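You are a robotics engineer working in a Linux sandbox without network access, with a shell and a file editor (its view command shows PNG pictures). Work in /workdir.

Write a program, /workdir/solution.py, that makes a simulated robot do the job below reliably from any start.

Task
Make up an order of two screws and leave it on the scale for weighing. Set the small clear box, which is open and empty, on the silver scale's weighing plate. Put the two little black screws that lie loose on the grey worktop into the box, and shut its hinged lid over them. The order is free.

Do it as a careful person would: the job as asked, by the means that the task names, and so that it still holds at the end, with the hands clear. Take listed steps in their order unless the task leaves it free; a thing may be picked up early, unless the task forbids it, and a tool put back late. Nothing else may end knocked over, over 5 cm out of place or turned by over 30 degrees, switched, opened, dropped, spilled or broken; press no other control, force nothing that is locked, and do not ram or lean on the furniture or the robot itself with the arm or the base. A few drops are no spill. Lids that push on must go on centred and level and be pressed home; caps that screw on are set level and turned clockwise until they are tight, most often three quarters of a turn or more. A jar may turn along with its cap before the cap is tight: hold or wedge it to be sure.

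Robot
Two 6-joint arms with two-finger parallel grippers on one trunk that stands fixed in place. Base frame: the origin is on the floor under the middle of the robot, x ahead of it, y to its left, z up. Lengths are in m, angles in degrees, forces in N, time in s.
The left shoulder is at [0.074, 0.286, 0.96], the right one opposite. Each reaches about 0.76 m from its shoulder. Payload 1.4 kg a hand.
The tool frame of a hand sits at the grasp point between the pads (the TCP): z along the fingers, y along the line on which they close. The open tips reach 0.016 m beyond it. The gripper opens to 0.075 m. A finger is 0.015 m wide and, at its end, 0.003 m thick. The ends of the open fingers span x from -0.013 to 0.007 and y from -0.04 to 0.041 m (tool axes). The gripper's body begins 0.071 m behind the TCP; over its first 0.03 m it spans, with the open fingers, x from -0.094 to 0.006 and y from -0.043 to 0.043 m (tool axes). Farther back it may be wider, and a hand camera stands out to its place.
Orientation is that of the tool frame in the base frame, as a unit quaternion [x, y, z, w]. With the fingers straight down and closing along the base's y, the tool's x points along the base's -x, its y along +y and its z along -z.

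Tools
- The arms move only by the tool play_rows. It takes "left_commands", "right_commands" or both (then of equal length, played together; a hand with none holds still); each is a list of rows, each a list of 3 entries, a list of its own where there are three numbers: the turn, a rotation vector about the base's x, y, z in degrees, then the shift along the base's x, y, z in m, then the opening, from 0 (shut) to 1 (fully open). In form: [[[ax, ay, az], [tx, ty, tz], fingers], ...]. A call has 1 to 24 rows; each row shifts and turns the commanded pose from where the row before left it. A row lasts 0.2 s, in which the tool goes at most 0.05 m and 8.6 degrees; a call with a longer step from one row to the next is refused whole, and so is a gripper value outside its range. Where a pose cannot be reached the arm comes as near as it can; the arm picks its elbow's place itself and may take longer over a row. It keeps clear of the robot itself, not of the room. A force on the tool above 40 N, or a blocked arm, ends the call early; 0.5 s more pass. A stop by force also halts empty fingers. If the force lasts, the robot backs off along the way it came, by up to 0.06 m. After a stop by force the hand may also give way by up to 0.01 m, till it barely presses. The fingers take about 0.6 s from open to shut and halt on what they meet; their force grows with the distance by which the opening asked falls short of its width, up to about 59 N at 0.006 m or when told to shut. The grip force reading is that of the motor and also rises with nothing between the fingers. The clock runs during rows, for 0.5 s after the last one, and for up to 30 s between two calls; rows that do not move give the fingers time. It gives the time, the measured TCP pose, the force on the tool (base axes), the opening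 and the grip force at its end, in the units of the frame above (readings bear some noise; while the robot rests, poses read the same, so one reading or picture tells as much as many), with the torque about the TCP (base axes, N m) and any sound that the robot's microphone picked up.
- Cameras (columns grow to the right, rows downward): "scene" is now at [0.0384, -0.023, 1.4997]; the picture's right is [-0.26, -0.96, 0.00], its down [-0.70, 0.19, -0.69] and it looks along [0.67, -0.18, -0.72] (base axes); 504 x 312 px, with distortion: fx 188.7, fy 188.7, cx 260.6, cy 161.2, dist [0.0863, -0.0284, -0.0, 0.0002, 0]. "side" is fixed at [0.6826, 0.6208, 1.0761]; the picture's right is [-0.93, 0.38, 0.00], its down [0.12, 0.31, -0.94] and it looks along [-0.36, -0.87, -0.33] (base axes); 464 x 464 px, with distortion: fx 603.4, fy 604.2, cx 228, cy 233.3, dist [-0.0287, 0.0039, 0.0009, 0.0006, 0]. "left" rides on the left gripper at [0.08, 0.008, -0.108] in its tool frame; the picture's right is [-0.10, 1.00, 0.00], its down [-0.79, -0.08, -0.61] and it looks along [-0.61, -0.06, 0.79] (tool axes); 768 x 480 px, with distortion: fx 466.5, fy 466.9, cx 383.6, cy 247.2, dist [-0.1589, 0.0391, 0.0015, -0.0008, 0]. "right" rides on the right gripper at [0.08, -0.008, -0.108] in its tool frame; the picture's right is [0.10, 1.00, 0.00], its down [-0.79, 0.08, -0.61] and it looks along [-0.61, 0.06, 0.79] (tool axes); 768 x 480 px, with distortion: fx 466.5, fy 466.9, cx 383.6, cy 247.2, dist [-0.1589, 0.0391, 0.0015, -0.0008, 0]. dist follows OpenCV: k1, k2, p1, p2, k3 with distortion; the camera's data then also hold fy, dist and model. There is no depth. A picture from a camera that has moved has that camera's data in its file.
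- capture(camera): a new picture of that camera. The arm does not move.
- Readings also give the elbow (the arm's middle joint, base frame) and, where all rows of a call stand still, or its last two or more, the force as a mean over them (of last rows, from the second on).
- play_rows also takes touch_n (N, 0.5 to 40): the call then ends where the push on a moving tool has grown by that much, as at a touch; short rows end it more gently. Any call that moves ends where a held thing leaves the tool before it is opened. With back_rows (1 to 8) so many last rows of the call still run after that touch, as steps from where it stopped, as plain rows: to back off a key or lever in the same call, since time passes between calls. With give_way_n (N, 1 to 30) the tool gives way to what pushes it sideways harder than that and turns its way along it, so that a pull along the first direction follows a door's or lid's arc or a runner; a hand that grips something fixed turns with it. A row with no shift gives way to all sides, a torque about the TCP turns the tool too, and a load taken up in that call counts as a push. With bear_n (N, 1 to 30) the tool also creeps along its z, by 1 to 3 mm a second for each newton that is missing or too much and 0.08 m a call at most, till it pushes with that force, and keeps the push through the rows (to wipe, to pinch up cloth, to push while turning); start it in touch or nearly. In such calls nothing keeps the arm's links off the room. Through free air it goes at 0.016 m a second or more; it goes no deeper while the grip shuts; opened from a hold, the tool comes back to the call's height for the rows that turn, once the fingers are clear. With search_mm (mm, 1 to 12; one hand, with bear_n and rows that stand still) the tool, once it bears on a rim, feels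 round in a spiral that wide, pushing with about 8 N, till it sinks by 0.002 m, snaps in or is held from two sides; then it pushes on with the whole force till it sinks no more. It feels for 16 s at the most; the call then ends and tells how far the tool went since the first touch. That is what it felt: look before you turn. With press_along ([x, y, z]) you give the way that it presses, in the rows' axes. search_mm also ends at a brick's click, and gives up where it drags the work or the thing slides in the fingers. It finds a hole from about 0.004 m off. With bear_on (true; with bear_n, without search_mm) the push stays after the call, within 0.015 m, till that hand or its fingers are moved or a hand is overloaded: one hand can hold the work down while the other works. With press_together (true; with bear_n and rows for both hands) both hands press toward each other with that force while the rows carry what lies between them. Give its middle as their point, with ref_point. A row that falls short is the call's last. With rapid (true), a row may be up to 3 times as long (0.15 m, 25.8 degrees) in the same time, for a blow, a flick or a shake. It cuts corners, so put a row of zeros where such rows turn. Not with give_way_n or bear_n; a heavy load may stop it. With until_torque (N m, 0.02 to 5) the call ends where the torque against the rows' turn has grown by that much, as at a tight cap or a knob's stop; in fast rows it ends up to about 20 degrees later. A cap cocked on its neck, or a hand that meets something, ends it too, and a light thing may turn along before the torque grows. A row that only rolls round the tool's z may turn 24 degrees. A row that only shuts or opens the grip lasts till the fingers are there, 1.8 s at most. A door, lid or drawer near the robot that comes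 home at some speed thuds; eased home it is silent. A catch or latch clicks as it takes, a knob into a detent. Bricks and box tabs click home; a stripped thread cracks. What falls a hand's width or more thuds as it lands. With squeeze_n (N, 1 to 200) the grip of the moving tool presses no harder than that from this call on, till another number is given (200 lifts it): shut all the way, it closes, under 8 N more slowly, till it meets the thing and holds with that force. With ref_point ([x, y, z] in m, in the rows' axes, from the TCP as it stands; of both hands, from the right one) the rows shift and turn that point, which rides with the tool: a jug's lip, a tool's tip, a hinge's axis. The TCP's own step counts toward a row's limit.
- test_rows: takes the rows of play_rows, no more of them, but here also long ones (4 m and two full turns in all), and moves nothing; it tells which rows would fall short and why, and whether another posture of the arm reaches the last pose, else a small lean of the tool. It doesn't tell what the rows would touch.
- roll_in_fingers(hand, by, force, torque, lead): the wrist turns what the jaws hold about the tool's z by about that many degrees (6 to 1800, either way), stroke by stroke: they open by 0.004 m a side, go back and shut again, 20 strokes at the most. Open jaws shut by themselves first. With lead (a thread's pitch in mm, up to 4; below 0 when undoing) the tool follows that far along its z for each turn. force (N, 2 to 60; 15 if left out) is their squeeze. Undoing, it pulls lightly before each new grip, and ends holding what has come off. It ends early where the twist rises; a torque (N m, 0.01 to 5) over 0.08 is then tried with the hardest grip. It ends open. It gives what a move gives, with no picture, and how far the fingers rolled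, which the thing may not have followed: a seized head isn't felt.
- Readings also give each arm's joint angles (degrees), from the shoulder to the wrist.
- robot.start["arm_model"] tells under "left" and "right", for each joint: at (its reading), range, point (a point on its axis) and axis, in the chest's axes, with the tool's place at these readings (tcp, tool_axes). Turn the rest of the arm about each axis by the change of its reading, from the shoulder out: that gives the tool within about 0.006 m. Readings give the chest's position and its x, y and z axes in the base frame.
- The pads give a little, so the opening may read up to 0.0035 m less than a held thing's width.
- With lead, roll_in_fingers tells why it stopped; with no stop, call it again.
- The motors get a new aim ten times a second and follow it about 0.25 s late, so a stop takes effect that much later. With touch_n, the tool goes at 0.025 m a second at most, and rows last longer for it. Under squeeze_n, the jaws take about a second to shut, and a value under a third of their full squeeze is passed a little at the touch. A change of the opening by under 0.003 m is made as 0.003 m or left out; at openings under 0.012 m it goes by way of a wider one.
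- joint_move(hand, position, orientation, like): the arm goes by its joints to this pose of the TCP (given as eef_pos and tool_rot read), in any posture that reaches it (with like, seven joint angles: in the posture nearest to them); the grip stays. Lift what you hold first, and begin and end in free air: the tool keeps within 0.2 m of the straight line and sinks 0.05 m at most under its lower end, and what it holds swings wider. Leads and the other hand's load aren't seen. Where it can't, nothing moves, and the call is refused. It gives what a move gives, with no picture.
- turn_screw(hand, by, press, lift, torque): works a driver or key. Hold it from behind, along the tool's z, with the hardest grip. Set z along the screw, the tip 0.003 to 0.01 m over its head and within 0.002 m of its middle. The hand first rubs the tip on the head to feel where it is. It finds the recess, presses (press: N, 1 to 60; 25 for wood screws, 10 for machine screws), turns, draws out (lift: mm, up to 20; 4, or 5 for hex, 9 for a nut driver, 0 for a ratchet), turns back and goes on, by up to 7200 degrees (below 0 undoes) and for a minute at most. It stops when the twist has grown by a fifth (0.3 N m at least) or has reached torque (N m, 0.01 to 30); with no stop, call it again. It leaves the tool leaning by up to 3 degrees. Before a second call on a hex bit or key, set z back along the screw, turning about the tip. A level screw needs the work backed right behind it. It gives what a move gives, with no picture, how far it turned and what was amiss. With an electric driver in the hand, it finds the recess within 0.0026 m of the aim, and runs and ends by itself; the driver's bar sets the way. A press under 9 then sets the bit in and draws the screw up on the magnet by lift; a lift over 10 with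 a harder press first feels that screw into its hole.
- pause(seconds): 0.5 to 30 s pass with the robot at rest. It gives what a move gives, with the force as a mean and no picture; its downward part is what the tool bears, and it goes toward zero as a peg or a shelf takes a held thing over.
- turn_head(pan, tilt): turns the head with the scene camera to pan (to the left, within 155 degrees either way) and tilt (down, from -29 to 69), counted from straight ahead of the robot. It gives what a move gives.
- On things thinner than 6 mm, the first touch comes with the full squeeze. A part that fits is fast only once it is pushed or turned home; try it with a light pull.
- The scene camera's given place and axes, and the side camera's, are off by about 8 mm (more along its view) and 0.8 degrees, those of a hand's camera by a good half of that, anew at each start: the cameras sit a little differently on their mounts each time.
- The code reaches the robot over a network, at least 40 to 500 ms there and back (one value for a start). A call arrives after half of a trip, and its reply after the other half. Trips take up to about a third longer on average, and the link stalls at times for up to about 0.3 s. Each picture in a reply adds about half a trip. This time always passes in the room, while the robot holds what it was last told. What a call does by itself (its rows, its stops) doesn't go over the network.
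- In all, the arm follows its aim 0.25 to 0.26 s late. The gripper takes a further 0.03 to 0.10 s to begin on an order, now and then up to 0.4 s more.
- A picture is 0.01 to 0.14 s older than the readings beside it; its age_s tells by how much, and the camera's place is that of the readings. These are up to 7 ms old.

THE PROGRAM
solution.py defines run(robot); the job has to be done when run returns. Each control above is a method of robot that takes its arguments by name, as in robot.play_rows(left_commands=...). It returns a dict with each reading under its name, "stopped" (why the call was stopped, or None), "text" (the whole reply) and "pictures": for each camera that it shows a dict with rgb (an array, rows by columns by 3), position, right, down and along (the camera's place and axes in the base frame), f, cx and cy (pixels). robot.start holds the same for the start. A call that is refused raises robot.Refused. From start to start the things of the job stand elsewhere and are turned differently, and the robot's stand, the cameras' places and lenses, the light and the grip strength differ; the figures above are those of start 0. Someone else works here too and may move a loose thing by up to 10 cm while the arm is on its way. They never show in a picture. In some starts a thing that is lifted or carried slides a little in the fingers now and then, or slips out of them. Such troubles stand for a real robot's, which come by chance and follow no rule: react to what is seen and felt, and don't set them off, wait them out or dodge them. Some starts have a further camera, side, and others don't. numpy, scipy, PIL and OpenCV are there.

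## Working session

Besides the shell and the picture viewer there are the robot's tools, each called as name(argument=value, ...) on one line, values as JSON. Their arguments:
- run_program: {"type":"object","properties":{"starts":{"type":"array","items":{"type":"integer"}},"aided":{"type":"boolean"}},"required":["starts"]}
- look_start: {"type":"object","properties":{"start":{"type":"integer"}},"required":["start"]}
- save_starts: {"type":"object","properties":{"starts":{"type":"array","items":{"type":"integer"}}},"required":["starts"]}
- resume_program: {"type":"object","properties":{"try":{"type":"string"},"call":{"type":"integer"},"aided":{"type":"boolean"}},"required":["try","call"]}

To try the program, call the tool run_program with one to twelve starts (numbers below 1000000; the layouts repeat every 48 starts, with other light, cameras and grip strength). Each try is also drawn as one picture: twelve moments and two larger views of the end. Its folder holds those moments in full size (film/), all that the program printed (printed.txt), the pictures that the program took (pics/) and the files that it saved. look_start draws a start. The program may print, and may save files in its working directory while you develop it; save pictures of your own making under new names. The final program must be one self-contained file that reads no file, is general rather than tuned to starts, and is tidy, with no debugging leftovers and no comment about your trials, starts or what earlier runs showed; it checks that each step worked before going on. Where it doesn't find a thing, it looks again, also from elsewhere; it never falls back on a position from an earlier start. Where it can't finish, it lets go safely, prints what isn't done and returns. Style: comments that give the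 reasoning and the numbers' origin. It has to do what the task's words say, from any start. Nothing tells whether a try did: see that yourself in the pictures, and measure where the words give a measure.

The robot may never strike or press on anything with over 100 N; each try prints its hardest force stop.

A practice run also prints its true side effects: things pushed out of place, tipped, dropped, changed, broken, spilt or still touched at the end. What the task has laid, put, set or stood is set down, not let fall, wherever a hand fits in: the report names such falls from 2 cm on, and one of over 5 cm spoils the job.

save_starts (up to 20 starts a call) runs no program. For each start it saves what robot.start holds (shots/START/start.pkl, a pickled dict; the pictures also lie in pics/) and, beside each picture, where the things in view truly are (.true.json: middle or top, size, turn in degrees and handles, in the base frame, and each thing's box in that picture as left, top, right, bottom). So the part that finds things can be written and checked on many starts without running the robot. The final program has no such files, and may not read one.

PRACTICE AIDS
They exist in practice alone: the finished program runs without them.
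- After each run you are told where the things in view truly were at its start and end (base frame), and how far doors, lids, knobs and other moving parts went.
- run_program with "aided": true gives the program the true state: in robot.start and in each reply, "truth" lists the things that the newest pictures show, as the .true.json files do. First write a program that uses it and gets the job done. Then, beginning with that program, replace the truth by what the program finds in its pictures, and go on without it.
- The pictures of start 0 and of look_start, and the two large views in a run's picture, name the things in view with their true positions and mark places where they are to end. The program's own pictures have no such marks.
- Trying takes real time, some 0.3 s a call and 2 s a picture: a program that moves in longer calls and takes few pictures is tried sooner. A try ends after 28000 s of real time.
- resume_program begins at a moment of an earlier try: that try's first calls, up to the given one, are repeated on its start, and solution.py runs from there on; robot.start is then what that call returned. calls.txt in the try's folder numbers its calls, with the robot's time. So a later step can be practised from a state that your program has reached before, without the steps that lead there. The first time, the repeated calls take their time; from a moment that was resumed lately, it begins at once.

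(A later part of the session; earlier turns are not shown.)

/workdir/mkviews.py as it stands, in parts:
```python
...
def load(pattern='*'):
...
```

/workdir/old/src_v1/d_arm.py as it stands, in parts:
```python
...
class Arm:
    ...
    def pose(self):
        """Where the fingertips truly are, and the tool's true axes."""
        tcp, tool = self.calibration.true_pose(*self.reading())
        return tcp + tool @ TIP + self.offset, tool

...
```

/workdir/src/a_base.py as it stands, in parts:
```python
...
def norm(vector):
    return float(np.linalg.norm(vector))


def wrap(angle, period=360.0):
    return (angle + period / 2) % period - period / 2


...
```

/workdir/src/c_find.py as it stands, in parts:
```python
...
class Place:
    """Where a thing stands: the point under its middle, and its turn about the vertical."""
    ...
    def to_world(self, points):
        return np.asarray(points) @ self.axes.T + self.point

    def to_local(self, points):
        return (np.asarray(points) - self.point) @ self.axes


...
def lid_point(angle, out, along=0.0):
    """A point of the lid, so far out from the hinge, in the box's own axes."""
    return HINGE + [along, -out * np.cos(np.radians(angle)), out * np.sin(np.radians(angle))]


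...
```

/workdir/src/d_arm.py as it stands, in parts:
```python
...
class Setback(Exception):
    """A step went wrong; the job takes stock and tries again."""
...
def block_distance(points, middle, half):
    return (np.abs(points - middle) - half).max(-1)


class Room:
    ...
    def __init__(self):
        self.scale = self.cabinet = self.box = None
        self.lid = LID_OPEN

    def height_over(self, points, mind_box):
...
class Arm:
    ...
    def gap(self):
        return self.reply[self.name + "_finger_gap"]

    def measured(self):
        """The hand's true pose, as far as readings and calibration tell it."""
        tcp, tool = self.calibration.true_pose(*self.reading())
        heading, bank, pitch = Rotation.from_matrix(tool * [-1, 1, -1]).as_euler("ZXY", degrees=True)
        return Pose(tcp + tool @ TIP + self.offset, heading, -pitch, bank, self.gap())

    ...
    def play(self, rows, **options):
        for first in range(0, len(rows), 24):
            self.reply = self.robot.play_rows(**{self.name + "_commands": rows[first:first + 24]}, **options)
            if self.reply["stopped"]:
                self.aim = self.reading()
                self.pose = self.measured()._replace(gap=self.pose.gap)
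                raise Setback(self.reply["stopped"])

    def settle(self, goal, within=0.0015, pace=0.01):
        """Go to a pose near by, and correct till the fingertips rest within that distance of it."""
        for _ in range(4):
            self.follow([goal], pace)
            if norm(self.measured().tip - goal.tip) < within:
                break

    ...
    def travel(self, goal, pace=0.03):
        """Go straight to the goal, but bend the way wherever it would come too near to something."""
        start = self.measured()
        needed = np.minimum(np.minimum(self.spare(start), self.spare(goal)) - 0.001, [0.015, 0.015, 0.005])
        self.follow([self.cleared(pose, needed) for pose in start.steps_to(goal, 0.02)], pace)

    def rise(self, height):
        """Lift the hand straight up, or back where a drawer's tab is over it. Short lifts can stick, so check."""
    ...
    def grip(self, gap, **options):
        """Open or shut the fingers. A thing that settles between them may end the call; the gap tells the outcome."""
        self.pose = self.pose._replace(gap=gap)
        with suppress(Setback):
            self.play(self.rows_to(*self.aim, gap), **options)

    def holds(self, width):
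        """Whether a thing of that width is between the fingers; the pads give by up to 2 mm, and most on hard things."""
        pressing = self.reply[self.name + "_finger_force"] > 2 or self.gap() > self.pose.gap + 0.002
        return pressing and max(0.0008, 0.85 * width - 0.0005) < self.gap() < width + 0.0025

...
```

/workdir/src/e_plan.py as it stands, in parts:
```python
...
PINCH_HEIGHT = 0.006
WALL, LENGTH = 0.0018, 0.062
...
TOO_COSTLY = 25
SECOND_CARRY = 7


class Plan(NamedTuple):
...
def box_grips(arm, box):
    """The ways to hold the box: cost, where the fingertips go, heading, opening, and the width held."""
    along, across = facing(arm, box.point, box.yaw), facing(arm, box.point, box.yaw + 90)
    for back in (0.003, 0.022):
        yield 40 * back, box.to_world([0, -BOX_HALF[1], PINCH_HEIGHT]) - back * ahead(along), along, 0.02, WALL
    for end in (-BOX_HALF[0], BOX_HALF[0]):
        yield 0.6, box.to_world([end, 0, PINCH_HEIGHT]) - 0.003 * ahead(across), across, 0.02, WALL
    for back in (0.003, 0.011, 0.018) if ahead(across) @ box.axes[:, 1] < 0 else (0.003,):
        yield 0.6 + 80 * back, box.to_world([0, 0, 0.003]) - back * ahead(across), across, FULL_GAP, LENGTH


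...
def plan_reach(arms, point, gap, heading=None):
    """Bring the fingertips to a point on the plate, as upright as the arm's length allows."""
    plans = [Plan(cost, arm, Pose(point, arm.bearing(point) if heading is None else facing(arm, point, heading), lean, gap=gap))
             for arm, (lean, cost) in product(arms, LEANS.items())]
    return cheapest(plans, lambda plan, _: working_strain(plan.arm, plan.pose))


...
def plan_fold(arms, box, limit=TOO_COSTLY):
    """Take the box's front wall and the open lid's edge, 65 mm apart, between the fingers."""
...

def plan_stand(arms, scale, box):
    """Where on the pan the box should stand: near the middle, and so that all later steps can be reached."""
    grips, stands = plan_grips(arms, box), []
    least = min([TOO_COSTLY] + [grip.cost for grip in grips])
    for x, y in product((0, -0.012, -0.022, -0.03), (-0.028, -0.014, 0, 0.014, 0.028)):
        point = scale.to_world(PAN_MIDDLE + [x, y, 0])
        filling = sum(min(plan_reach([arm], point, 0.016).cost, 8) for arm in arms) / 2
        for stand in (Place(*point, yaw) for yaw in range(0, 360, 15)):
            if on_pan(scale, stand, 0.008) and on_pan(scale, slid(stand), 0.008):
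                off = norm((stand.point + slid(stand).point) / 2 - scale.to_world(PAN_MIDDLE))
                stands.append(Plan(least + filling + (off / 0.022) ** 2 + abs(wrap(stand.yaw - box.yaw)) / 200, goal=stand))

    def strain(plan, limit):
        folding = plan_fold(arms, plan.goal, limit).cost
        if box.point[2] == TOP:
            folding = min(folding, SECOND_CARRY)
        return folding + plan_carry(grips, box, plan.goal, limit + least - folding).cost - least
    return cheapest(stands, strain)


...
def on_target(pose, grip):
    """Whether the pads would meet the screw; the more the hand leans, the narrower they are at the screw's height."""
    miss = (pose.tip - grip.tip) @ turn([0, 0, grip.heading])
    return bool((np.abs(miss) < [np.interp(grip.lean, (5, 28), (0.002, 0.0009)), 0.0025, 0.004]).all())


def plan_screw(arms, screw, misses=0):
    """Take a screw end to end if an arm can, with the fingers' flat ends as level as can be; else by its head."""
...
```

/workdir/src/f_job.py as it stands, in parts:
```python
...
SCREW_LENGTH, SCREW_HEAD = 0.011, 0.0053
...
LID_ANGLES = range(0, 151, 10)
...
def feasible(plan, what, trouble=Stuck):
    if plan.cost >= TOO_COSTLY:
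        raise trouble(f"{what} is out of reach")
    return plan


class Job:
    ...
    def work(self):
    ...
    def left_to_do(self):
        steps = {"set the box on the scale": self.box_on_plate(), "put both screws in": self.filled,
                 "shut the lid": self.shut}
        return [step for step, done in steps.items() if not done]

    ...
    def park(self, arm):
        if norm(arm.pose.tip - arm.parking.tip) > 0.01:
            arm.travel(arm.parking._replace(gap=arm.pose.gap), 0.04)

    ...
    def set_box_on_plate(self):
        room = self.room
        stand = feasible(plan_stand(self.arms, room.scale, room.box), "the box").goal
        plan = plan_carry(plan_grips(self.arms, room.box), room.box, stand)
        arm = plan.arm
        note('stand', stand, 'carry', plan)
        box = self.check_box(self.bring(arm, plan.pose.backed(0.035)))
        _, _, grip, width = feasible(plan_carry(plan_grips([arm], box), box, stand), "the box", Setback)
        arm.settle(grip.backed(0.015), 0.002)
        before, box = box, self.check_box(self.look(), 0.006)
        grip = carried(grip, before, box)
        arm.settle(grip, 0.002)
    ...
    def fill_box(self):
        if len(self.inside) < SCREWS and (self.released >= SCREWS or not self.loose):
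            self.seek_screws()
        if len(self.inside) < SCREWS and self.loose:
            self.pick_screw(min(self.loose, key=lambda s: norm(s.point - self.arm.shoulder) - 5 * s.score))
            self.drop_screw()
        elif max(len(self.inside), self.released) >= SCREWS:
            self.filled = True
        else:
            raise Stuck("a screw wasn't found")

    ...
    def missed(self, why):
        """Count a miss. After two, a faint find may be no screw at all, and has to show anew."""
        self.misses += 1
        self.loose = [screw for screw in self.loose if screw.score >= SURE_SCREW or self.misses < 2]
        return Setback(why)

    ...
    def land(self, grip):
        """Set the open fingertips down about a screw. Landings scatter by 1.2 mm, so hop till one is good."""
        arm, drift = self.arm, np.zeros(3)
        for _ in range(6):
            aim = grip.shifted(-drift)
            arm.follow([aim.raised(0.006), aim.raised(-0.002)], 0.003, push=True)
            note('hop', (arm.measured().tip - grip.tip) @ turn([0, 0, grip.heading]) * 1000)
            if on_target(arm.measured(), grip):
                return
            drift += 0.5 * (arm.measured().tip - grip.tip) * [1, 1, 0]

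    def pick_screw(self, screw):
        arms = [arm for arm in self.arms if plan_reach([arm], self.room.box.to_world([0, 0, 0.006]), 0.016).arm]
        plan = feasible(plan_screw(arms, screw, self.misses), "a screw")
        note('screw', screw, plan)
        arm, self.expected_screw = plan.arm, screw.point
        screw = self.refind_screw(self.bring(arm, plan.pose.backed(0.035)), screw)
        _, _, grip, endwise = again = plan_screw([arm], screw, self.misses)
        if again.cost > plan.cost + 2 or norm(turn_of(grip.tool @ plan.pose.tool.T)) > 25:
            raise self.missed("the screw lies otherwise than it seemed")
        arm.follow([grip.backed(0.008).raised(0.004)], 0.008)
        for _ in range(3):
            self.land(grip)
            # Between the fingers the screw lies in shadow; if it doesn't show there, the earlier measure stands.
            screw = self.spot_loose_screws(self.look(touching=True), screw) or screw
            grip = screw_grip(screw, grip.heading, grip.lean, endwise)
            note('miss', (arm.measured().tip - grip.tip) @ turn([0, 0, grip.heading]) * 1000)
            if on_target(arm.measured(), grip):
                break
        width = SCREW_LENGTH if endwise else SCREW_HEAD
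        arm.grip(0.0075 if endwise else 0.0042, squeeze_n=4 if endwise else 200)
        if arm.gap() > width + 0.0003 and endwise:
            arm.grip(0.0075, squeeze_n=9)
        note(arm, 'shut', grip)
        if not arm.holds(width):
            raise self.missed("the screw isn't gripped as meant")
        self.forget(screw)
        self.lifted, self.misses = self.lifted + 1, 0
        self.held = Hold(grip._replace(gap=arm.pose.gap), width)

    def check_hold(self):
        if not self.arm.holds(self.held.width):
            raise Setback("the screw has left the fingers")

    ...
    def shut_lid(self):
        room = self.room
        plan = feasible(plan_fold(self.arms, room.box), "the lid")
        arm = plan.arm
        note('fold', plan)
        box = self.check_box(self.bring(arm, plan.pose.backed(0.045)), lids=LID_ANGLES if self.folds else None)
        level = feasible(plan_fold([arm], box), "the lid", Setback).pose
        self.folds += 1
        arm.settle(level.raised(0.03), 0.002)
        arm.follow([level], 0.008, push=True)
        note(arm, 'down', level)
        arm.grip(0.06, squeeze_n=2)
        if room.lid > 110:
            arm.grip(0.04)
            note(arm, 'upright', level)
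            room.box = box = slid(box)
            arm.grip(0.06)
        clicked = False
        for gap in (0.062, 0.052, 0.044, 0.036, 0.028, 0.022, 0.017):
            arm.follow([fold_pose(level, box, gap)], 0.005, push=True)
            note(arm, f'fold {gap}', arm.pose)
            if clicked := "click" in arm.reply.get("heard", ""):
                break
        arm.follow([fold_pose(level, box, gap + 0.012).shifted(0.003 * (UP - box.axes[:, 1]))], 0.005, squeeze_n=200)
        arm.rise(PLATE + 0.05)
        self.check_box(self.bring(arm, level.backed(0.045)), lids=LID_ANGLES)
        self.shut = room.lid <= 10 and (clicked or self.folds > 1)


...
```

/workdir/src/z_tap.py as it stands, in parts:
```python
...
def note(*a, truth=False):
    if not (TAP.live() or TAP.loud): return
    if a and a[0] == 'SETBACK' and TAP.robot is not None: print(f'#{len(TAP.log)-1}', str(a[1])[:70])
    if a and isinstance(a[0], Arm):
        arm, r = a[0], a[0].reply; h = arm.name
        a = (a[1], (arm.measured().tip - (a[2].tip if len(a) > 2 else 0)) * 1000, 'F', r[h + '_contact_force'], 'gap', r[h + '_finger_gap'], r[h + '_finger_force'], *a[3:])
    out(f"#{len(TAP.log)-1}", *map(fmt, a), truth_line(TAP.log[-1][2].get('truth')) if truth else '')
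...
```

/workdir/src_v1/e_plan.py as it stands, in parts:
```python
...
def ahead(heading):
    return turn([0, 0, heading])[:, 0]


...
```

resume_program(try="043_start74", call=46, aided=true)

```text
start 74: the program ran to its end; ended at 85 s after 9 calls; force stops 0; side effects: none; picture: runs/044_start74/film.png
truly, at the start (base frame, m): clear screw box middle [0.571, -0.195, 0.785], turned -73.0 degrees; kitchen scale pan top [0.578, -0.033, 0.798], turned -90.0 degrees; motor screw middle [0.426, -0.189, 0.783], turned -55.0 degrees; screw box top [0.571, -0.195, 0.784], turned -73.0 degrees; motor screw middle [0.526, 0.195, 0.783], turned 41.0 degrees; screw box lid middle [0.602, -0.186, 0.8], turned to 150.0 degrees (shut 0.0, open 150.0); kitchen scale tare button middle [0.474, -0.088, 0.799], slid to -0.0 (shut 0.0, open 0.002); kitchen scale middle [0.56, -0.033, 0.789], turned -90.0 degrees
truly, at the end (base frame, m): clear screw box middle [0.557, -0.033, 0.803], turned -46.0 degrees; kitchen scale pan top [0.578, -0.033, 0.798], turned -90.0 degrees; motor screw middle [0.484, -0.073, 0.8], turned 28.0 degrees; screw box top [0.557, -0.033, 0.802], turned -46.0 degrees; motor screw middle [0.526, 0.195, 0.783], turned 41.0 degrees; screw box lid middle [0.581, -0.01, 0.818], turned to 150.0 degrees (shut 0.0, open 150.0); kitchen scale tare button middle [0.474, -0.088, 0.799], slid to -0.0 (shut 0.0, open 0.002); kitchen scale middle [0.56, -0.033, 0.789], turned -90.0 degrees; top drawer middle [0.611, 0.01, 0.668], slid to 0.0 (shut 0.0, open 0.365); motor screw middle [0.788, -0.136, 0.795], turned -70.0 degrees; small servo middle [0.797, -0.041, 0.806], turned -80.0 degrees; second drawer middle [0.611, 0.01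, 0.55], slid to 0.0 (shut 0.0, open 0.365); motor screw middle [0.813, -0.136, 0.795], turned -70.0 degrees; bottom right parts cabinet drawer middle [0.815, -0.136, 0.82], slid to 0.0 (shut 0.0, open 0.125); bottom third parts cabinet drawer middle [0.815, -0.039, 0.82], slid to 0.0 (shut 0.0, open 0.125); middle right parts cabinet drawer middle [0.815, -0.136, 0.917], slid to 0.0 (shut 0.0, open 0.125)
truly, parts that move: screw box lid turns from 0 (shut) to 150 (open) degrees: 150 at the start, 150 to 150 on the way, 150 at the end; kitchen scale tare button slides from 0 (shut) to 2 (open) mm: -0 at the start, -0 to -0 on the way, -0 at the end; test button slides from 0 (shut) to 3 (open) mm: -0 at the start, -0 to -0 on the way, -0 at the end; top drawer slides from 0 (shut) to 365 (open) mm: 0 at the start, 0 to 0 on the way, 0 at the end; middle right parts cabinet drawer slides from 0 (shut) to 125 (open) mm: 0 at the start, 0 to 0 on the way, 0 at the end; top right parts cabinet drawer slides from 0 (shut) to 125 (open) mm: 0 at the start, 0 to 0 on the way, 0 at the end; bottom right parts cabinet drawer slides from 0 (shut) to 125 (open) mm: 0 at the start, 0 to 0 on the way, 0 at the end; middle third parts cabinet drawer slides from 0 (shut) to 125 (open) mm: 0 at the start, 0 to 0 on the way, 0 at the end
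ask 7.5 {'squeeze_n': 3} 0.0101 22.3 None None
ask 0 {'squeeze_n': 4} 0.0101 21.6 None None
ask 0 {} 0.0101 21.7 None None
47 0.0101 21.7 None None
48 0.0 5.8 stopped in row 4 (right hand): the held thing left the tool; the commanded pose is now the measured one None
50 0.0 5.3 None None
p 0.0 5.7 None None
[[0.484, -0.073, 0.8], [0.526, 0.195, 0.783], [0.788, -0.136, 0.795], [0.813, -0.136, 0.795]]
```

```bash
cd /workdir && cat > solution.py <<'EOF'
import pickle, numpy as np
def run(robot):
    L = pickle.load(open('/workdir/runs/043_start74/log.pkl', 'rb'))
    def show(tag, r):
        print(tag, r['time_s'], r['right_finger_gap'], r['right_finger_force'], r['stopped'], r.get('heard'))
    def g(gap, n=1, **kw):
        r = robot.play_rows(right_commands=[[[0,0,0],[0,0,0],gap/75]]*n, **kw); show(f'ask {gap} {kw}', r); return r
    # how the hold comes out for several ways of closing, on the worktop
    for rep in range(4):
        for ask, sq in ((7.5, 4), (0, 4), (0, 2), (0, 1), (6.3, 2), (9.0, 2)):
            a = robot.play_rows(right_commands=[[[0,0,0],[0,0,0],ask/75]], squeeze_n=sq)
            b = robot.play_rows(right_commands=[[[0,0,0],[0,0,0],ask/75]]*3)
            print(f"{ask},{sq}: {a['right_finger_gap']*1000:.1f} {a['right_finger_force']:.0f} > {b['right_finger_gap']*1000:.1f} {b['right_finger_force']:.0f}", end=' | ')
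            robot.play_rows(right_commands=[[[0,0,0],[0,0,0],(22+rep*0.8)/75]], squeeze_n=200)
        print()
EOF
```

```text
(no output)
```

resume_program(try="043_start74", call=45)

```text
start 74: the program ran to its end; ended at 211 s after 72 calls; force stops 0; side effects: none; picture: runs/045_start74/film.png
truly, at the start (base frame, m): clear screw box middle [0.571, -0.195, 0.785], turned -73.0 degrees; kitchen scale pan top [0.578, -0.033, 0.798], turned -90.0 degrees; motor screw middle [0.426, -0.189, 0.783], turned -55.0 degrees; screw box top [0.571, -0.195, 0.784], turned -73.0 degrees; motor screw middle [0.526, 0.195, 0.783], turned 41.0 degrees; screw box lid middle [0.602, -0.186, 0.8], turned to 150.0 degrees (shut 0.0, open 150.0); kitchen scale tare button middle [0.474, -0.088, 0.799], slid to -0.0 (shut 0.0, open 0.002); kitchen scale middle [0.56, -0.033, 0.789], turned -90.0 degrees
truly, at the end (base frame, m): clear screw box middle [0.557, -0.033, 0.803], turned -46.0 degrees; kitchen scale pan top [0.578, -0.033, 0.798], turned -90.0 degrees; motor screw middle [0.425, -0.188, 0.783], turned -56.0 degrees; screw box top [0.557, -0.033, 0.802], turned -46.0 degrees; motor screw middle [0.526, 0.195, 0.783], turned 41.0 degrees; screw box lid middle [0.581, -0.01, 0.818], turned to 150.0 degrees (shut 0.0, open 150.0); kitchen scale tare button middle [0.474, -0.088, 0.799], slid to -0.0 (shut 0.0, open 0.002); kitchen scale middle [0.56, -0.033, 0.789], turned -90.0 degrees; top drawer middle [0.611, 0.01, 0.668], slid to 0.0 (shut 0.0, open 0.365); second drawer middle [0.611, 0.01, 0.55], slid to 0.0 (shut 0.0, open 0.365); bottom right parts cabinet drawer middle [0.815, -0.136, 0.82], slid to 0.0 (shut 0.0,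 open 0.125); test button middle [0.513, 0.543, 0.771], slid to -0.0 (shut 0.0, open 0.003); small servo middle [0.797, -0.041, 0.806], turned -80.0 degrees; cell tester middle [0.5, 0.57, 0.765], turned -99.0 degrees; middle right parts cabinet drawer middle [0.815, -0.136, 0.917], slid to 0.0 (shut 0.0, open 0.125); bottom third parts cabinet drawer middle [0.815, -0.039, 0.82], slid to 0.0 (shut 0.0, open 0.125)
truly, parts that move: screw box lid turns from 0 (shut) to 150 (open) degrees: 150 at the start, 150 to 150 on the way, 150 at the end; kitchen scale tare button slides from 0 (shut) to 2 (open) mm: -0 at the start, -0 to -0 on the way, -0 at the end; test button slides from 0 (shut) to 3 (open) mm: -0 at the start, -0 to -0 on the way, -0 at the end; top drawer slides from 0 (shut) to 365 (open) mm: 0 at the start, 0 to 0 on the way, 0 at the end; middle right parts cabinet drawer slides from 0 (shut) to 125 (open) mm: 0 at the start, 0 to 0 on the way, 0 at the end; top right parts cabinet drawer slides from 0 (shut) to 125 (open) mm: 0 at the start, 0 to 0 on the way, 0 at the end; bottom right parts cabinet drawer slides from 0 (shut) to 125 (open) mm: 0 at the start, 0 to 0 on the way, 0 at the end; middle third parts cabinet drawer slides from 0 (shut) to 125 (open) mm: 0 at the start, 0 to 0 on the way, 0 at the end
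7.5,4: 10.1 22 > 10.1 22 | 0,4: 10.8 2 > 10.8 3 | 0,2: 10.8 4 > 10.8 4 | 0,1: 16.1 1 > 16.1 1 | 6.3,2: 14.5 2 > 14.5 2 | 9.0,2: 9.9 28 > 10.1 29 | 
7.5,4: 10.1 25 > 10.1 24 | 0,4: 10.1 20 > 10.1 20 | 0,2: 14.3 1 > 14.3 1 | 0,1: 16.5 1 > 16.5 1 | 6.3,2: 13.9 2 > 13.9 2 | 9.0,2: 11.4 2 > 11.4 1 | 
7.5,4: 11.0 3 > 11.0 3 | 0,4: 10.1 39 > 10.6 6 | 0,2: 10.6 6 > 10.6 6 | 0,1: 17.6 1 > 17.6 1 | 6.3,2: 20.9 1 > 20.9 2 | 9.0,2: 21.1 2 > 21.1 2 | 
7.5,4: 10.8 5 > 10.8 5 | 0,4: 10.8 4 > 10.8 4 | 0,2: 10.8 6 > 10.8 6 | 0,1: 15.8 2 > 15.8 1 | 6.3,2: 11.0 4 > 11.0 4 | 9.0,2: 10.3 20 > 10.3 20 |
```

```bash
cd /workdir && cat > solution.py <<'EOF'
import pickle, numpy as np
def run(robot):
    L = pickle.load(open('/workdir/runs/043_start74/log.pkl', 'rb'))
    def show(tag, r):
        print(tag, r['time_s'], r['right_finger_gap'], r['right_finger_force'], r['stopped'], r.get('heard'))
    show('g', robot.play_rows(right_commands=[[[0,0,0],[0,0,0],0]], squeeze_n=3))
    for k in (47, 48, 49, 50):
        n, kw, _ = L[k]
        if n == 'play_rows': kw = dict(right_commands=[[a, b, 0.0] for a, b, c in kw['right_commands']])
        r = getattr(robot, n)(**kw)
        if n == 'play_rows': show(k, r)
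    show('p', robot.pause(seconds=2.5))
EOF
```

```text
(no output)
```

resume_program(try="043_start74", call=45)

```text
start 74: the program ran to its end; ended at 82 s after 6 calls; force stops 0; side effects: dish screw is still touched; picture: runs/046_start74/film.png
truly, at the start (base frame, m): clear screw box middle [0.571, -0.195, 0.785], turned -73.0 degrees; kitchen scale pan top [0.578, -0.033, 0.798], turned -90.0 degrees; motor screw middle [0.426, -0.189, 0.783], turned -55.0 degrees; screw box top [0.571, -0.195, 0.784], turned -73.0 degrees; motor screw middle [0.526, 0.195, 0.783], turned 41.0 degrees; screw box lid middle [0.602, -0.186, 0.8], turned to 150.0 degrees (shut 0.0, open 150.0); kitchen scale tare button middle [0.474, -0.088, 0.799], slid to -0.0 (shut 0.0, open 0.002); kitchen scale middle [0.56, -0.033, 0.789], turned -90.0 degrees
truly, at the end (base frame, m): clear screw box middle [0.557, -0.033, 0.803], turned -46.0 degrees; kitchen scale pan top [0.578, -0.033, 0.798], turned -90.0 degrees; motor screw middle [0.564, -0.041, 0.821], turned -66.0 degrees; screw box top [0.557, -0.033, 0.802], turned -46.0 degrees; motor screw middle [0.526, 0.195, 0.783], turned 41.0 degrees; screw box lid middle [0.581, -0.01, 0.818], turned to 150.0 degrees (shut 0.0, open 150.0); kitchen scale middle [0.56, -0.033, 0.789], turned -90.0 degrees; kitchen scale tare button middle [0.474, -0.088, 0.799], slid to -0.0 (shut 0.0, open 0.002); top drawer middle [0.611, 0.01, 0.668], slid to 0.0 (shut 0.0, open 0.365); small servo middle [0.797, -0.041, 0.806], turned -80.0 degrees; motor screw middle [0.788, -0.136, 0.795], turned -70.0 degrees; bottom third parts cabinet drawer middle [0.815, -0.039, 0.82], slid to 0.0 (shut 0.0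, open 0.125); small servo middle [0.797, 0.056, 0.806], turned -80.0 degrees; middle third parts cabinet drawer middle [0.815, -0.039, 0.917], slid to 0.0 (shut 0.0, open 0.125); motor screw middle [0.813, -0.136, 0.795], turned -70.0 degrees; bottom right parts cabinet drawer middle [0.815, -0.136, 0.82], slid to 0.0 (shut 0.0, open 0.125)
truly, parts that move: screw box lid turns from 0 (shut) to 150 (open) degrees: 150 at the start, 150 to 150 on the way, 150 at the end; kitchen scale tare button slides from 0 (shut) to 2 (open) mm: -0 at the start, -0 to -0 on the way, -0 at the end; top drawer slides from 0 (shut) to 365 (open) mm: 0 at the start, 0 to 0 on the way, 0 at the end; second drawer slides from 0 (shut) to 365 (open) mm: 0 at the start, 0 to 0 on the way, 0 at the end; sprung minus contact slides from 0 (shut) to 5 (open) mm: -0 at the start, -0 to -0 on the way, -0 at the end; bottom right parts cabinet drawer slides from 0 (shut) to 125 (open) mm: 0 at the start, 0 to 0 on the way, 0 at the end; test button slides from 0 (shut) to 3 (open) mm: -0 at the start, -0 to -0 on the way, -0 at the end; middle right parts cabinet drawer slides from 0 (shut) to 125 (open) mm: 0 at the start, 0 to 0 on the way, 0 at the end
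g 73.2 0.011 2.5 None None
47 74.3 0.011 1.5 None None
48 77.1 0.0101 23.2 None None
50 78.8 0.0101 23.1 None None
p 82.0 0.0101 22.6 None None
```

```bash
cd /workdir && python3 - <<'EOF'
import re
def sub(f, a, b):
    s = open(f).read(); assert s.count(a) == 1, (f, a, s.count(a)); open(f, 'w').write(s.replace(a, b))
J, A, P = 'src/f_job.py', 'src/d_arm.py', 'src/e_plan.py'
# gentle pinch, no closing from too far back
sub(J, '''            if on_target(arm.measured(), grip):
                break
        width = SCREW_LENGTH if endwise else SCREW_HEAD
        arm.grip(0.0075 if endwise else 0.0042, squeeze_n=4 if endwise else 200)
        if arm.gap() > width + 0.0003 and endwise:
            arm.grip(0.0075, squeeze_n=9)
        note(arm, 'shut', grip)
''', '''            if on_target(arm.measured(), grip):
                break
        if (grip.tip - arm.measured().tip) @ ahead(grip.heading) > 0.002:
            raise self.missed("the fingers fall short of the screw, and would push it away")
        width = SCREW_LENGTH if endwise else SCREW_HEAD
        if endwise:
            self.pinch_gently()
        else:
            arm.grip(0.0042, squeeze_n=200)
        note(arm, 'shut', grip)
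''')
sub(J, '''    def check_hold(self):
''', '''    def pinch_gently(self):
        arm = self.arm
        for opening in (arm.pose.gap, 0.0165, 0.018):
            if opening != arm.pose.gap:
                arm.grip(opening, squeeze_n=200)
            arm.grip(0.0075, squeeze_n=4)
            if arm.gap() > SCREW_LENGTH + 0.0003:
                arm.grip(0.0075, squeeze_n=9)
            note(arm, 'pinch')
            if not 12 < arm.squeeze() < 30:
                return

    def check_hold(self):
''')
sub(A, '''    def measured(self):
''', '''    def squeeze(self):
        return self.reply[self.name + "_finger_force"]

    def measured(self):
''')
sub(A, '''self.reply[self.name + "_finger_force"] > 2 or''', '''self.squeeze() > 2 or''')
# clicks
sub(A, '''            if self.reply["stopped"]:
''', '''            self.room.clicked |= "click" in (self.reply.get("heard") or "")
            if self.reply["stopped"]:
''')
sub(A, '''        self.lid = LID_OPEN
''', '''        self.lid, self.clicked = LID_OPEN, False
''')
sub(J, '''        level = feasible(plan_fold([arm], box), "the lid", Setback).pose
        self.folds += 1
''', '''        if not self.lid_is_home():
            self.fold_lid(feasible(plan_fold([arm], box), "the lid", Setback).pose)
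        self.shut = self.lid_is_home()

    def lid_is_home(self):
        return self.room.lid <= 10 and (self.room.clicked or self.folds > 1)

    def fold_lid(self, level):
        arm, room, box = self.arm, self.room, self.room.box
        self.folds, room.clicked = self.folds + 1, False
''')
sub(J, '''        clicked = False
        for gap''', '''        for gap''')
sub(J, '''            if clicked := "click" in arm.reply.get("heard", ""):
''', '''            if room.clicked:
''')
sub(J, '''lids=LID_ANGLES)
        self.shut = room.lid <= 10 and (clicked or self.folds > 1)
''', '''lids=LID_ANGLES)
''')
# grips with the lid down
sub(P, '''    for back in (0.003, 0.022):
        yield 40 * back, box.to_world([0, -BOX_HALF[1], PINCH_HEIGHT]) - back * ahead(along), along, 0.02, WALL
    for end in (-BOX_HALF[0], BOX_HALF[0]):
        yield 0.6, box.to_world([end, 0, PINCH_HEIGHT]) - 0.003 * ahead(across), across, 0.02, WALL
''', '''    if arm.room.lid > 110:
        for back in (0.003, 0.022):
            yield 40 * back, box.to_world([0, -BOX_HALF[1], PINCH_HEIGHT]) - back * ahead(along), along, 0.02, WALL
        for end in (-BOX_HALF[0], BOX_HALF[0]):
            yield 0.6, box.to_world([end, 0, PINCH_HEIGHT]) - 0.003 * ahead(across), across, 0.02, WALL
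''')
# shifting the box off a fallen screw
sub(P, '''def plan_stand(arms, scale, box):
''', '''def from_open_box(box, point):
    """How far a point lies outside the floor plan of the box and its open lid."""
    far = lid_point(LID_OPEN, LID_WIDTH)[1]
    middle, half = (far - BOX_HALF[1]) / 2, (far + BOX_HALF[1]) / 2
    return block_distance(box.to_local(point)[:2], [0, middle], [BOX_HALF[0], half])


def plan_stand(arms, scale, box, screws):
''')
sub(P, '''                stands.append(Plan(least + filling + (off / 0.022) ** 2 + abs(wrap(stand.yaw - box.yaw)) / 200, goal=stand))
''', '''                cost = least + filling + (off / 0.022) ** 2 + abs(wrap(stand.yaw - box.yaw)) / 200
                crowding = sum(max(0.03 - from_open_box(stand, screw.point), 0) for screw in screws)
                stands.append(Plan(cost + crowding / 0.002, goal=stand))
''')
sub(J, '''        stand = feasible(plan_stand(self.arms, room.scale, room.box), "the box").goal
''', '''        fallen = [screw for screw in self.loose if screw.point[2] == PLATE]
        stand = feasible(plan_stand(self.arms, room.scale, room.box, fallen), "the box").goal
''')
sub(J, '''            self.pick_screw(min(self.loose, key=lambda s: norm(s.point - self.arm.shoulder) - 5 * s.score))
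            self.drop_screw()
''', '''            self.fetch_screw(min(self.loose, key=lambda s: norm(s.point - self.arm.shoulder) - 5 * s.score))
''')
sub(J, '''    def pick_screw(self, screw):
        arms = [arm for arm in self.arms if plan_reach([arm], self.room.box.to_world([0, 0, 0.006]), 0.016).arm]
        plan = feasible(plan_screw(arms, screw, self.misses), "a screw")
        note('screw', screw, plan)
''', '''    def fetch_screw(self, screw):
        box = self.room.box
        arms = [arm for arm in self.arms if plan_reach([arm], box.to_world([0, 0, 0.006]), 0.016).arm]
        plan = plan_screw(arms, screw, self.misses)
        note('screw', screw, plan, 'from box', round(from_open_box(box, screw.point), 3))
        if screw.point[2] == PLATE and from_open_box(box, screw.point) < 0.02 and plan.cost > CRAMPED:
            self.set_box_on_plate()
        else:
            self.pick_screw(screw, feasible(plan, "a screw"))
            self.drop_screw()

    def pick_screw(self, screw, plan):
''')
sub(P, '''SECOND_CARRY = 7
''', '''SECOND_CARRY = 7
CRAMPED = 7
''')
EOF
cat > exp/s1.py <<'EOF'
class Sab(Job):
    done = False
    def drop_screw(self):
        if self.done or self.lifted < WHICH: return Job.drop_screw(self)
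        self.done = True
        arm, room = self.arm, self.room
        arm.rise(self.held.grip.tip[2] + 0.024)
        drop = plan_reach([arm], room.box.to_world(self.where), arm.pose.gap).pose
        arm.travel(drop, 0.025); arm.settle(drop, 0.002)
        arm.grip(0.016, squeeze_n=200); self.robot.pause(seconds=1.5)
        r = self.robot.capture(camera=arm.name)
        tr = r.get('truth') or []
        b = [t for t in tr if t['name'] == 'clear screw box']
        if b:
            B = Place(*b[0]['centre'][:2], PLATE, b[0]['yaw'])
            print('aim', np.array(self.where) * 1000, 'fell', [(B.to_local(t['centre']) * 1000).round().tolist() for t in tr if t['name'] == 'motor screw' and norm(B.point - t['centre']) < 0.15])
        self.expected_screw = np.r_[arm.measured().tip[:2], TOP]
        raise Setback('sabotage')
WHICH = 1
SPOTS = [(0, 0.034, 0.036), (0.005, -0.022, 0.018), (0.037, 0.0, 0.018), (-0.01, 0.028, 0.04), (-0.037, 0.03, 0.02), (0.01, 0.04, 0.04)]
def main(robot):
    j = Sab(robot)
    j.where = SPOTS[int(abs(robot.start['left_eef_pos'][0]) * 1e4) % len(SPOTS)]
    try: j.work()
    except (Stuck, robot.Refused) as e: print('STUCK', e, j.left_to_do())
    for arm in j.arms:
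        with suppress(Setback): j.park(arm)
EOF
python3 - <<'EOF'
import pickle,glob
for s in range(48):
    try: st=pickle.load(open(f'/workdir/shots/{s}/start.pkl','rb'))
    except Exception: continue
    print(s,int(abs(st['left_eef_pos'][0])*1e4)%6,end=' | ')
EOF
python3 build.py exp/s1.py
```

```text
0 1 | 1 4 | 2 2 | 3 5 | 4 3 | 5 0 | 6 5 | 7 3 | 8 5 | 9 0 | 10 0 | 11 1 | 12 3 | 13 0 | 14 4 | 15 4 | 16 0 | 17 0 | 18 0 | 19 4 | 20 0 | 21 0 | 22 0 | 23 1 | 24 0 | 25 0 | 26 3 | 27 1 | 28 3 | 29 3 | 30 3 | 31 0 | 32 1 | 33 3 | 34 1 | 35 4 | 36 2 | 37 5 | 38 1 | 39 1 | 40 0 | 41 5 | 42 0 | 43 2 | 44 0 | 45 4 | 46 0 | 47 5 | 
```

run_program(starts=[28,32,35,36,37,40], aided=true)

```text
start 28: the program ran to its end; ended at 225 s after 141 calls; force stops 0; side effects: none; picture: runs/047_start28/film.png
truly, at the start (base frame, m): clear screw box middle [0.571, -0.139, 0.785], turned -135.0 degrees; kitchen scale pan top [0.528, 0.048, 0.798], turned -90.0 degrees; motor screw middle [0.519, -0.181, 0.783], turned 102.0 degrees; screw box top [0.571, -0.139, 0.784], turned -135.0 degrees; motor screw middle [0.446, 0.187, 0.783], turned -18.0 degrees; screw box lid middle [0.594, -0.162, 0.8], turned to 150.0 degrees (shut 0.0, open 150.0); kitchen scale tare button middle [0.424, -0.007, 0.799], slid to -0.0 (shut 0.0, open 0.002); kitchen scale middle [0.51, 0.048, 0.789], turned -90.0 degrees
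truly, at the end (base frame, m): clear screw box middle [0.518, 0.096, 0.803], turned -1.0 degrees; kitchen scale pan top [0.528, 0.048, 0.798], turned -90.0 degrees; motor screw middle [0.505, 0.089, 0.805], turned -121.0 degrees; screw box top [0.518, 0.096, 0.802], turned -1.0 degrees; motor screw middle [0.531, 0.087, 0.805], turned -75.0 degrees; screw box lid middle [0.518, 0.095, 0.81], turned to -0.0 degrees (shut 0.0, open 150.0); bench brush middle [0.3, 0.59, 0.764], turned -80.0 degrees; kitchen scale tare button middle [0.424, -0.007, 0.799], slid to -0.0 (shut 0.0, open 0.002); cell tester middle [0.45, 0.57, 0.765], turned -99.0 degrees; kitchen scale middle [0.51, 0.048, 0.789], turned -90.0 degrees; steel parts dish middle [0.595, 0.45, 0.767], turned -90.0 degrees
truly, parts that move: screw box lid turns from 0 (shut) to 150 (open) degrees: 150 at the start, 0 to 150 on the way, -0 at the end; kitchen scale tare button slides from 0 (shut) to 2 (open) mm: -0 at the start, -0 to -0 on the way, -0 at the end; top right parts cabinet drawer slides from 0 (shut) to 125 (open) mm: 0 at the start, 0 to 0 on the way, 0 at the end; top drawer slides from 0 (shut) to 365 (open) mm: 0 at the start, 0 to 0 on the way, 0 at the end; middle right parts cabinet drawer slides from 0 (shut) to 125 (open) mm: 0 at the start, 0 to 0 on the way, 0 at the end; bottom right parts cabinet drawer slides from 0 (shut) to 125 (open) mm: 0 at the start, 0 to 0 on the way, 0 at the end; middle third parts cabinet drawer slides from 0 (shut) to 125 (open) mm: 0 at the start, 0 to 0 on the way, 0 at the end; top third parts cabinet drawer slides from 0 (shut) to 125 (open) mm: 0 at the start, 0 to 0 on the way, 0 at the end
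#19 the box isn't where it was
aim [-10.  28.  40.] fell [[6.0, -31.0, 3.0]]
#49 sabotage
#54 the screw lies otherwise than it seemed
#58 the screw lies otherwise than it seemed

start 32: the program ran to its end; ended at 194 s after 122 calls; force stops 0; side effects: none; picture: runs/047_start32/film.png
truly, at the start (base frame, m): clear screw box middle [0.56, -0.081, 0.785], turned 0.0 degrees; kitchen scale pan top [0.478, 0.092, 0.798], turned -90.0 degrees; motor screw middle [0.37, -0.121, 0.783], turned -9.0 degrees; screw box top [0.56, -0.081, 0.784], turned 0.0 degrees; motor screw middle [0.402, 0.269, 0.783], turned -31.0 degrees; screw box lid middle [0.56, -0.049, 0.8], turned to 150.0 degrees (shut 0.0, open 150.0); kitchen scale tare button middle [0.374, 0.037, 0.799], slid to -0.0 (shut 0.0, open 0.002); kitchen scale middle [0.46, 0.092, 0.789], turned -90.0 degrees; top drawer middle [0.511, 0.06, 0.668], slid to 0.0 (shut 0.0, open 0.365); top second parts cabinet drawer middle [0.715, 0.108, 1.015], slid to 0.0 (shut 0.0, open 0.125); middle second parts cabinet drawer middle [0.715, 0.108, 0.917], slid to 0.0 (shut 0.0, open 0.125); top third parts cabinet drawer middle [0.715, 0.011, 1.015], slid to 0.0 (shut 0.0, open 0.125); top left parts cabinet drawer middle [0.715, 0.205, 1.015], slid to 0.0 (shut 0.0, open 0.125); middle third parts cabinet drawer middle [0.715, 0.011, 0.917], slid to 0.0 (shut 0.0, open 0.125); middle left parts cabinet drawer middle [0.715, 0.205, 0.917], slid to 0.0 (shut 0.0, open 0.125); top right parts cabinet drawer middle [0.715, -0.086, 1.015], slid to 0.0 (shut 0.0, open 0.125)
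truly, at the end (base frame, m): clear screw box middle [0.457, 0.108, 0.803], turned 29.0 degrees; kitchen scale pan top [0.478, 0.092, 0.798], turned -90.0 degrees; motor screw middle [0.45, 0.099, 0.805], turned 68.0 degrees; screw box top [0.457, 0.108, 0.802], turned 29.0 degrees; motor screw middle [0.466, 0.11, 0.804], turned -116.0 degrees; screw box lid middle [0.457, 0.108, 0.81], turned to -0.0 degrees (shut 0.0, open 150.0); kitchen scale middle [0.46, 0.092, 0.789], turned -90.0 degrees; kitchen scale tare button middle [0.374, 0.037, 0.799], slid to -0.0 (shut 0.0, open 0.002); steel parts dish middle [0.545, 0.5, 0.767], turned -90.0 degrees; cell tester middle [0.4, 0.62, 0.765], turned -99.0 degrees; bench brush middle [0.25, 0.64, 0.764], turned -80.0 degrees; motor screw middle [0.688, 0.205, 0.892], turned -70.0 degrees; aa battery middle [0.494, 0.6, 0.757], turned -70.0 degrees; top left parts cabinet drawer middle [0.715, 0.205, 1.015], slid to 0.0 (shut 0.0, open 0.125); middle left parts cabinet drawer middle [0.715, 0.205, 0.917], slid to 0.0 (shut 0.0, open 0.125); motor screw middle [0.713, 0.205, 0.892], turned -70.0 degrees
truly, parts that move: screw box lid turns from 0 (shut) to 150 (open) degrees: 150 at the start, 0 to 150 on the way, -0 at the end; kitchen scale tare button slides from 0 (shut) to 2 (open) mm: -0 at the start, -0 to -0 on the way, -0 at the end; top drawer slides from 0 (shut) to 365 (open) mm: 0 at the start, 0 to 0 on the way, 0 at the end; top second parts cabinet drawer slides from 0 (shut) to 125 (open) mm: 0 at the start, 0 to 0 on the way, 0 at the end; middle second parts cabinet drawer slides from 0 (shut) to 125 (open) mm: 0 at the start, 0 to 0 on the way, 0 at the end; top third parts cabinet drawer slides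 from 0 (shut) to 125 (open) mm: 0 at the start, 0 to 0 on the way, 0 at the end; top left parts cabinet drawer slides from 0 (shut) to 125 (open) mm: 0 at the start, 0 to 0 on the way, 0 at the end; middle third parts cabinet drawer slides from 0 (shut) to 125 (open) mm: 0 at the start, 0 to 0 on the way, 0 at the end
aim [  5. -22.  18.] fell [[14.0, -28.0, 2.0]]
#41 sabotage

start 35: the program ran to its end; ended at 334 s after 171 calls; force stops 0; side effects: screw box tipped; picture: runs/047_start35/film.png
truly, at the start (base frame, m): clear screw box middle [0.503, -0.247, 0.785], turned 167.0 degrees; kitchen scale pan top [0.526, -0.04, 0.798], turned -90.0 degrees; motor screw middle [0.54, -0.148, 0.783], turned 94.0 degrees; screw box top [0.503, -0.247, 0.784], turned 167.0 degrees; motor screw middle [0.486, 0.117, 0.783], turned -124.0 degrees; screw box lid middle [0.495, -0.279, 0.8], turned to 150.0 degrees (shut 0.0, open 150.0); kitchen scale tare button middle [0.422, -0.095, 0.799], slid to -0.0 (shut 0.0, open 0.002); kitchen scale middle [0.508, -0.04, 0.789], turned -90.0 degrees
truly, at the end (base frame, m): clear screw box middle [0.535, -0.031, 0.816], turned -127.0 degrees; kitchen scale pan top [0.526, -0.04, 0.798], turned -90.0 degrees; motor screw middle [0.586, -0.041, 0.801], turned 41.0 degrees; screw box top [0.534, -0.03, 0.815], turned -127.0 degrees; motor screw middle [0.529, -0.045, 0.804], turned -131.0 degrees; screw box lid middle [0.556, -0.047, 0.799], turned to 96.4 degrees (shut 0.0, open 150.0); kitchen scale tare button middle [0.422, -0.095, 0.799], slid to -0.0 (shut 0.0, open 0.002); bench brush middle [0.35, 0.54, 0.764], turned -80.0 degrees; kitchen scale middle [0.508, -0.04, 0.789], turned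 -90.0 degrees; steel parts dish middle [0.645, 0.4, 0.767], turned -90.0 degrees; battery pack middle [0.495, 0.62, 0.764], turned 13.0 degrees
truly, parts that move: screw box lid turns from 0 (shut) to 150 (open) degrees: 150 at the start, 96.1 to 150 on the way, 96.4 at the end; kitchen scale tare button slides from 0 (shut) to 2 (open) mm: -0 at the start, -0 to -0 on the way, -0 at the end; top drawer slides from 0 (shut) to 365 (open) mm: 0 at the start, 0 to 0 on the way, 0 at the end; middle right parts cabinet drawer slides from 0 (shut) to 125 (open) mm: 0 at the start, 0 to 0 on the way, 0 at the end; top right parts cabinet drawer slides from 0 (shut) to 125 (open) mm: 0 at the start, 0 to 0 on the way, 0 at the end; bottom right parts cabinet drawer slides from 0 (shut) to 125 (open) mm: 0 at the start, 0 to 0 on the way, 0 at the end; middle third parts cabinet drawer slides from 0 (shut) to 125 (open) mm: 0 at the start, 0 to 0 on the way, 0 at the end; top third parts cabinet drawer slides from 0 (shut) to 125 (open) mm: 0 at the start, 0 to 0 on the way, 0 at the end
aim [-37.  30.  20.] fell [[-17.0, 65.0, 3.0], [-104.0, -104.0, -15.0]]
#41 sabotage
#80 the screw isn't gripped as meant
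#84 the box isn't where it was
#98 the screw isn't gripped as meant
#104 the screw lies otherwise than it seemed
#117 the box isn't where it was
STUCK the box wasn't found ['set the box on the scale', 'put both screws in', 'shut the lid']

start 36: the program ran to its end; ended at 476 s after 251 calls; force stops 0; side effects: none; picture: runs/047_start36/film.png
truly, at the start (base frame, m): clear screw box middle [0.634, -0.176, 0.785], turned -5.0 degrees; kitchen scale pan top [0.612, 0.01, 0.798], turned -90.0 degrees; motor screw middle [0.497, -0.123, 0.783], turned -104.0 degrees; screw box top [0.634, -0.176, 0.784], turned -5.0 degrees; screw box lid middle [0.637, -0.144, 0.8], turned to 150.0 degrees (shut 0.0, open 150.0); kitchen scale tare button middle [0.508, -0.045, 0.799], slid to -0.0 (shut 0.0, open 0.002); kitchen scale middle [0.594, 0.01, 0.789], turned -90.0 degrees
truly, at the end (base frame, m): clear screw box middle [0.59, 0.039, 0.803], turned 36.0 degrees; kitchen scale pan top [0.612, 0.01, 0.798], turned -90.0 degrees; motor screw middle [0.578, 0.028, 0.804], turned 106.0 degrees; screw box top [0.59, 0.039, 0.802], turned 36.0 degrees; motor screw middle [0.593, 0.042, 0.805], turned 174.0 degrees; screw box lid middle [0.59, 0.038, 0.81], turned to 0.0 degrees (shut 0.0, open 150.0); kitchen scale tare button middle [0.508, -0.045, 0.799], slid to -0.0 (shut 0.0, open 0.002); test button middle [0.513, 0.543, 0.771], slid to -0.0 (shut 0.0, open 0.003); cell tester middle [0.5, 0.57, 0.765], turned -99.0 degrees; steel parts dish middle [0.645, 0.45, 0.767], turned -90.0 degrees
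truly, parts that move: screw box lid turns from 0 (shut) to 150 (open) degrees: 150 at the start, 0 to 150 on the way, 0 at the end; kitchen scale tare button slides from 0 (shut) to 2 (open) mm: -0 at the start, -0 to -0 on the way, -0 at the end; test button slides from 0 (shut) to 3 (open) mm: -0 at the start, -0 to -0 on the way, -0 at the end; top drawer slides from 0 (shut) to 365 (open) mm: 0 at the start, 0 to 0 on the way, 0 at the end; middle right parts cabinet drawer slides from 0 (shut) to 125 (open) mm: 0 at the start, 0 to 0 on the way, 0 at the end; top right parts cabinet drawer slides from 0 (shut) to 125 (open) mm: 0 at the start, 0 to 0 on the way, 0 at the end; bottom right parts cabinet drawer slides from 0 (shut) to 125 (open) mm: 0 at the start, 0 to 0 on the way, 0 at the end; middle third parts cabinet drawer slides from 0 (shut) to 125 (open) mm: 0 at the start, 0 to 0 on the way, 0 at the end
aim [37.  0. 18.] fell [[42.0, -12.0, 2.0]]
#47 sabotage
#102 the screw isn't where it was
#110 the screw isn't where it was
#117 the screw isn't where it was
#124 the screw isn't where it was
#131 the screw isn't where it was
#138 the screw isn't where it was
#146 the screw isn't where it was
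#153 the screw isn't where it was
#161 the screw lies otherwise than it seemed
#180 the screw lies otherwise than it seemed

start 37: the program ran to its end; ended at 263 s after 128 calls; force stops 0; side effects: none; picture: runs/047_start37/film.png
truly, at the start (base frame, m): clear screw box middle [0.454, -0.141, 0.785], turned 53.0 degrees; kitchen scale pan top [0.578, 0.069, 0.798], turned -90.0 degrees; motor screw middle [0.547, -0.074, 0.783], turned -140.0 degrees; screw box top [0.454, -0.141, 0.784], turned 53.0 degrees; screw box lid middle [0.428, -0.122, 0.8], turned to 150.0 degrees (shut 0.0, open 150.0); kitchen scale tare button middle [0.474, 0.014, 0.799], slid to -0.0 (shut 0.0, open 0.002); kitchen scale middle [0.56, 0.069, 0.789], turned -90.0 degrees
truly, at the end (base frame, m): clear screw box middle [0.581, 0.071, 0.803], turned 30.0 degrees; kitchen scale pan top [0.578, 0.069, 0.798], turned -90.0 degrees; screw box top [0.581, 0.071, 0.802], turned 30.0 degrees; motor screw middle [0.591, 0.08, 0.805], turned 69.0 degrees; screw box lid middle [0.565, 0.099, 0.818], turned to 150.0 degrees (shut 0.0, open 150.0); bench brush middle [0.35, 0.59, 0.764], turned -80.0 degrees; kitchen scale tare button middle [0.474, 0.014, 0.799], slid to -0.0 (shut 0.0, open 0.002); kitchen scale middle [0.56, 0.069, 0.789], turned -90.0 degrees; cell tester middle [0.5, 0.57, 0.765], turned -99.0 degrees; steel parts dish middle [0.645, 0.45, 0.767], turned -90.0 degrees
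truly, parts that move: screw box lid turns from 0 (shut) to 150 (open) degrees: 150 at the start, 150 to 150 on the way, 150 at the end; kitchen scale tare button slides from 0 (shut) to 2 (open) mm: -0 at the start, -0 to -0 on the way, -0 at the end; top drawer slides from 0 (shut) to 365 (open) mm: 0 at the start, 0 to 0 on the way, 0 at the end; middle right parts cabinet drawer slides from 0 (shut) to 125 (open) mm: 0 at the start, 0 to 0 on the way, 0 at the end; top right parts cabinet drawer slides from 0 (shut) to 125 (open) mm: 0 at the start, 0 to 0 on the way, 0 at the end; bottom right parts cabinet drawer slides from 0 (shut) to 125 (open) mm: 0 at the start, 0 to 0 on the way, 0 at the end; middle third parts cabinet drawer slides from 0 (shut) to 125 (open) mm: 0 at the start, 0 to 0 on the way, 0 at the end; top third parts cabinet drawer slides from 0 (shut) to 125 (open) mm: 0 at the start, 0 to 0 on the way, 0 at the end
aim [10. 40. 40.] fell []
#52 sabotage
STUCK a screw wasn't found ['put both screws in', 'shut the lid']

start 40: the program ran to its end; ended at 156 s after 86 calls; force stops 0; side effects: none; picture: runs/047_start40/film.png
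truly, at the start (base frame, m): clear screw box middle [0.488, -0.172, 0.785], turned -40.0 degrees; kitchen scale pan top [0.528, -0.024, 0.798], turned -90.0 degrees; motor screw middle [0.431, -0.22, 0.783], turned 81.0 degrees; screw box top [0.488, -0.172, 0.784], turned -40.0 degrees; motor screw middle [0.556, 0.208, 0.783], turned -27.0 degrees; screw box lid middle [0.509, -0.147, 0.8], turned to 150.0 degrees (shut 0.0, open 150.0); kitchen scale tare button middle [0.424, -0.079, 0.799], slid to -0.0 (shut 0.0, open 0.002); kitchen scale middle [0.51, -0.024, 0.789], turned -90.0 degrees; top drawer middle [0.561, 0.01, 0.668], slid to 0.0 (shut 0.0, open 0.365)
truly, at the end (base frame, m): clear screw box middle [0.529, -0.015, 0.803], turned -45.0 degrees; kitchen scale pan top [0.528, -0.024, 0.798], turned -90.0 degrees; motor screw middle [0.507, -0.003, 0.804], turned 70.0 degrees; screw box top [0.529, -0.015, 0.802], turned -45.0 degrees; motor screw middle [0.534, -0.03, 0.805], turned -124.0 degrees; screw box lid middle [0.529, -0.015, 0.81], turned to -0.0 degrees (shut 0.0, open 150.0); kitchen scale tare button middle [0.424, -0.079, 0.799], slid to -0.0 (shut 0.0, open 0.002); bench brush middle [0.3, 0.59, 0.764], turned -80.0 degrees; cell tester middle [0.45, 0.57, 0.765], turned -99.0 degrees; steel parts dish middle [0.595, 0.45, 0.767], turned -90.0 degrees; kitchen scale middle [0.51, -0.024, 0.789], turned -90.0 degrees
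truly, parts that move: screw box lid turns from 0 (shut) to 150 (open) degrees: 150 at the start, 0 to 150 on the way, -0 at the end; kitchen scale tare button slides from 0 (shut) to 2 (open) mm: -0 at the start, -0 to -0 on the way, -0 at the end; top drawer slides from 0 (shut) to 365 (open) mm: 0 at the start, 0 to 0 on the way, 0 at the end; top right parts cabinet drawer slides from 0 (shut) to 125 (open) mm: 0 at the start, 0 to 0 on the way, 0 at the end; middle right parts cabinet drawer slides from 0 (shut) to 125 (open) mm: 0 at the start, 0 to 0 on the way, 0 at the end; bottom right parts cabinet drawer slides from 0 (shut) to 125 (open) mm: 0 at the start, 0 to 0 on the way, 0 at the end; middle third parts cabinet drawer slides from 0 (shut) to 125 (open) mm: 0 at the start, 0 to 0 on the way, 0 at the end; top third parts cabinet drawer slides from 0 (shut) to 125 (open) mm: 0 at the start, 0 to 0 on the way, 0 at the end
aim [ 0. 34. 36.] fell [[-23.0, -7.0, 6.0]]
#44 sabotage
```

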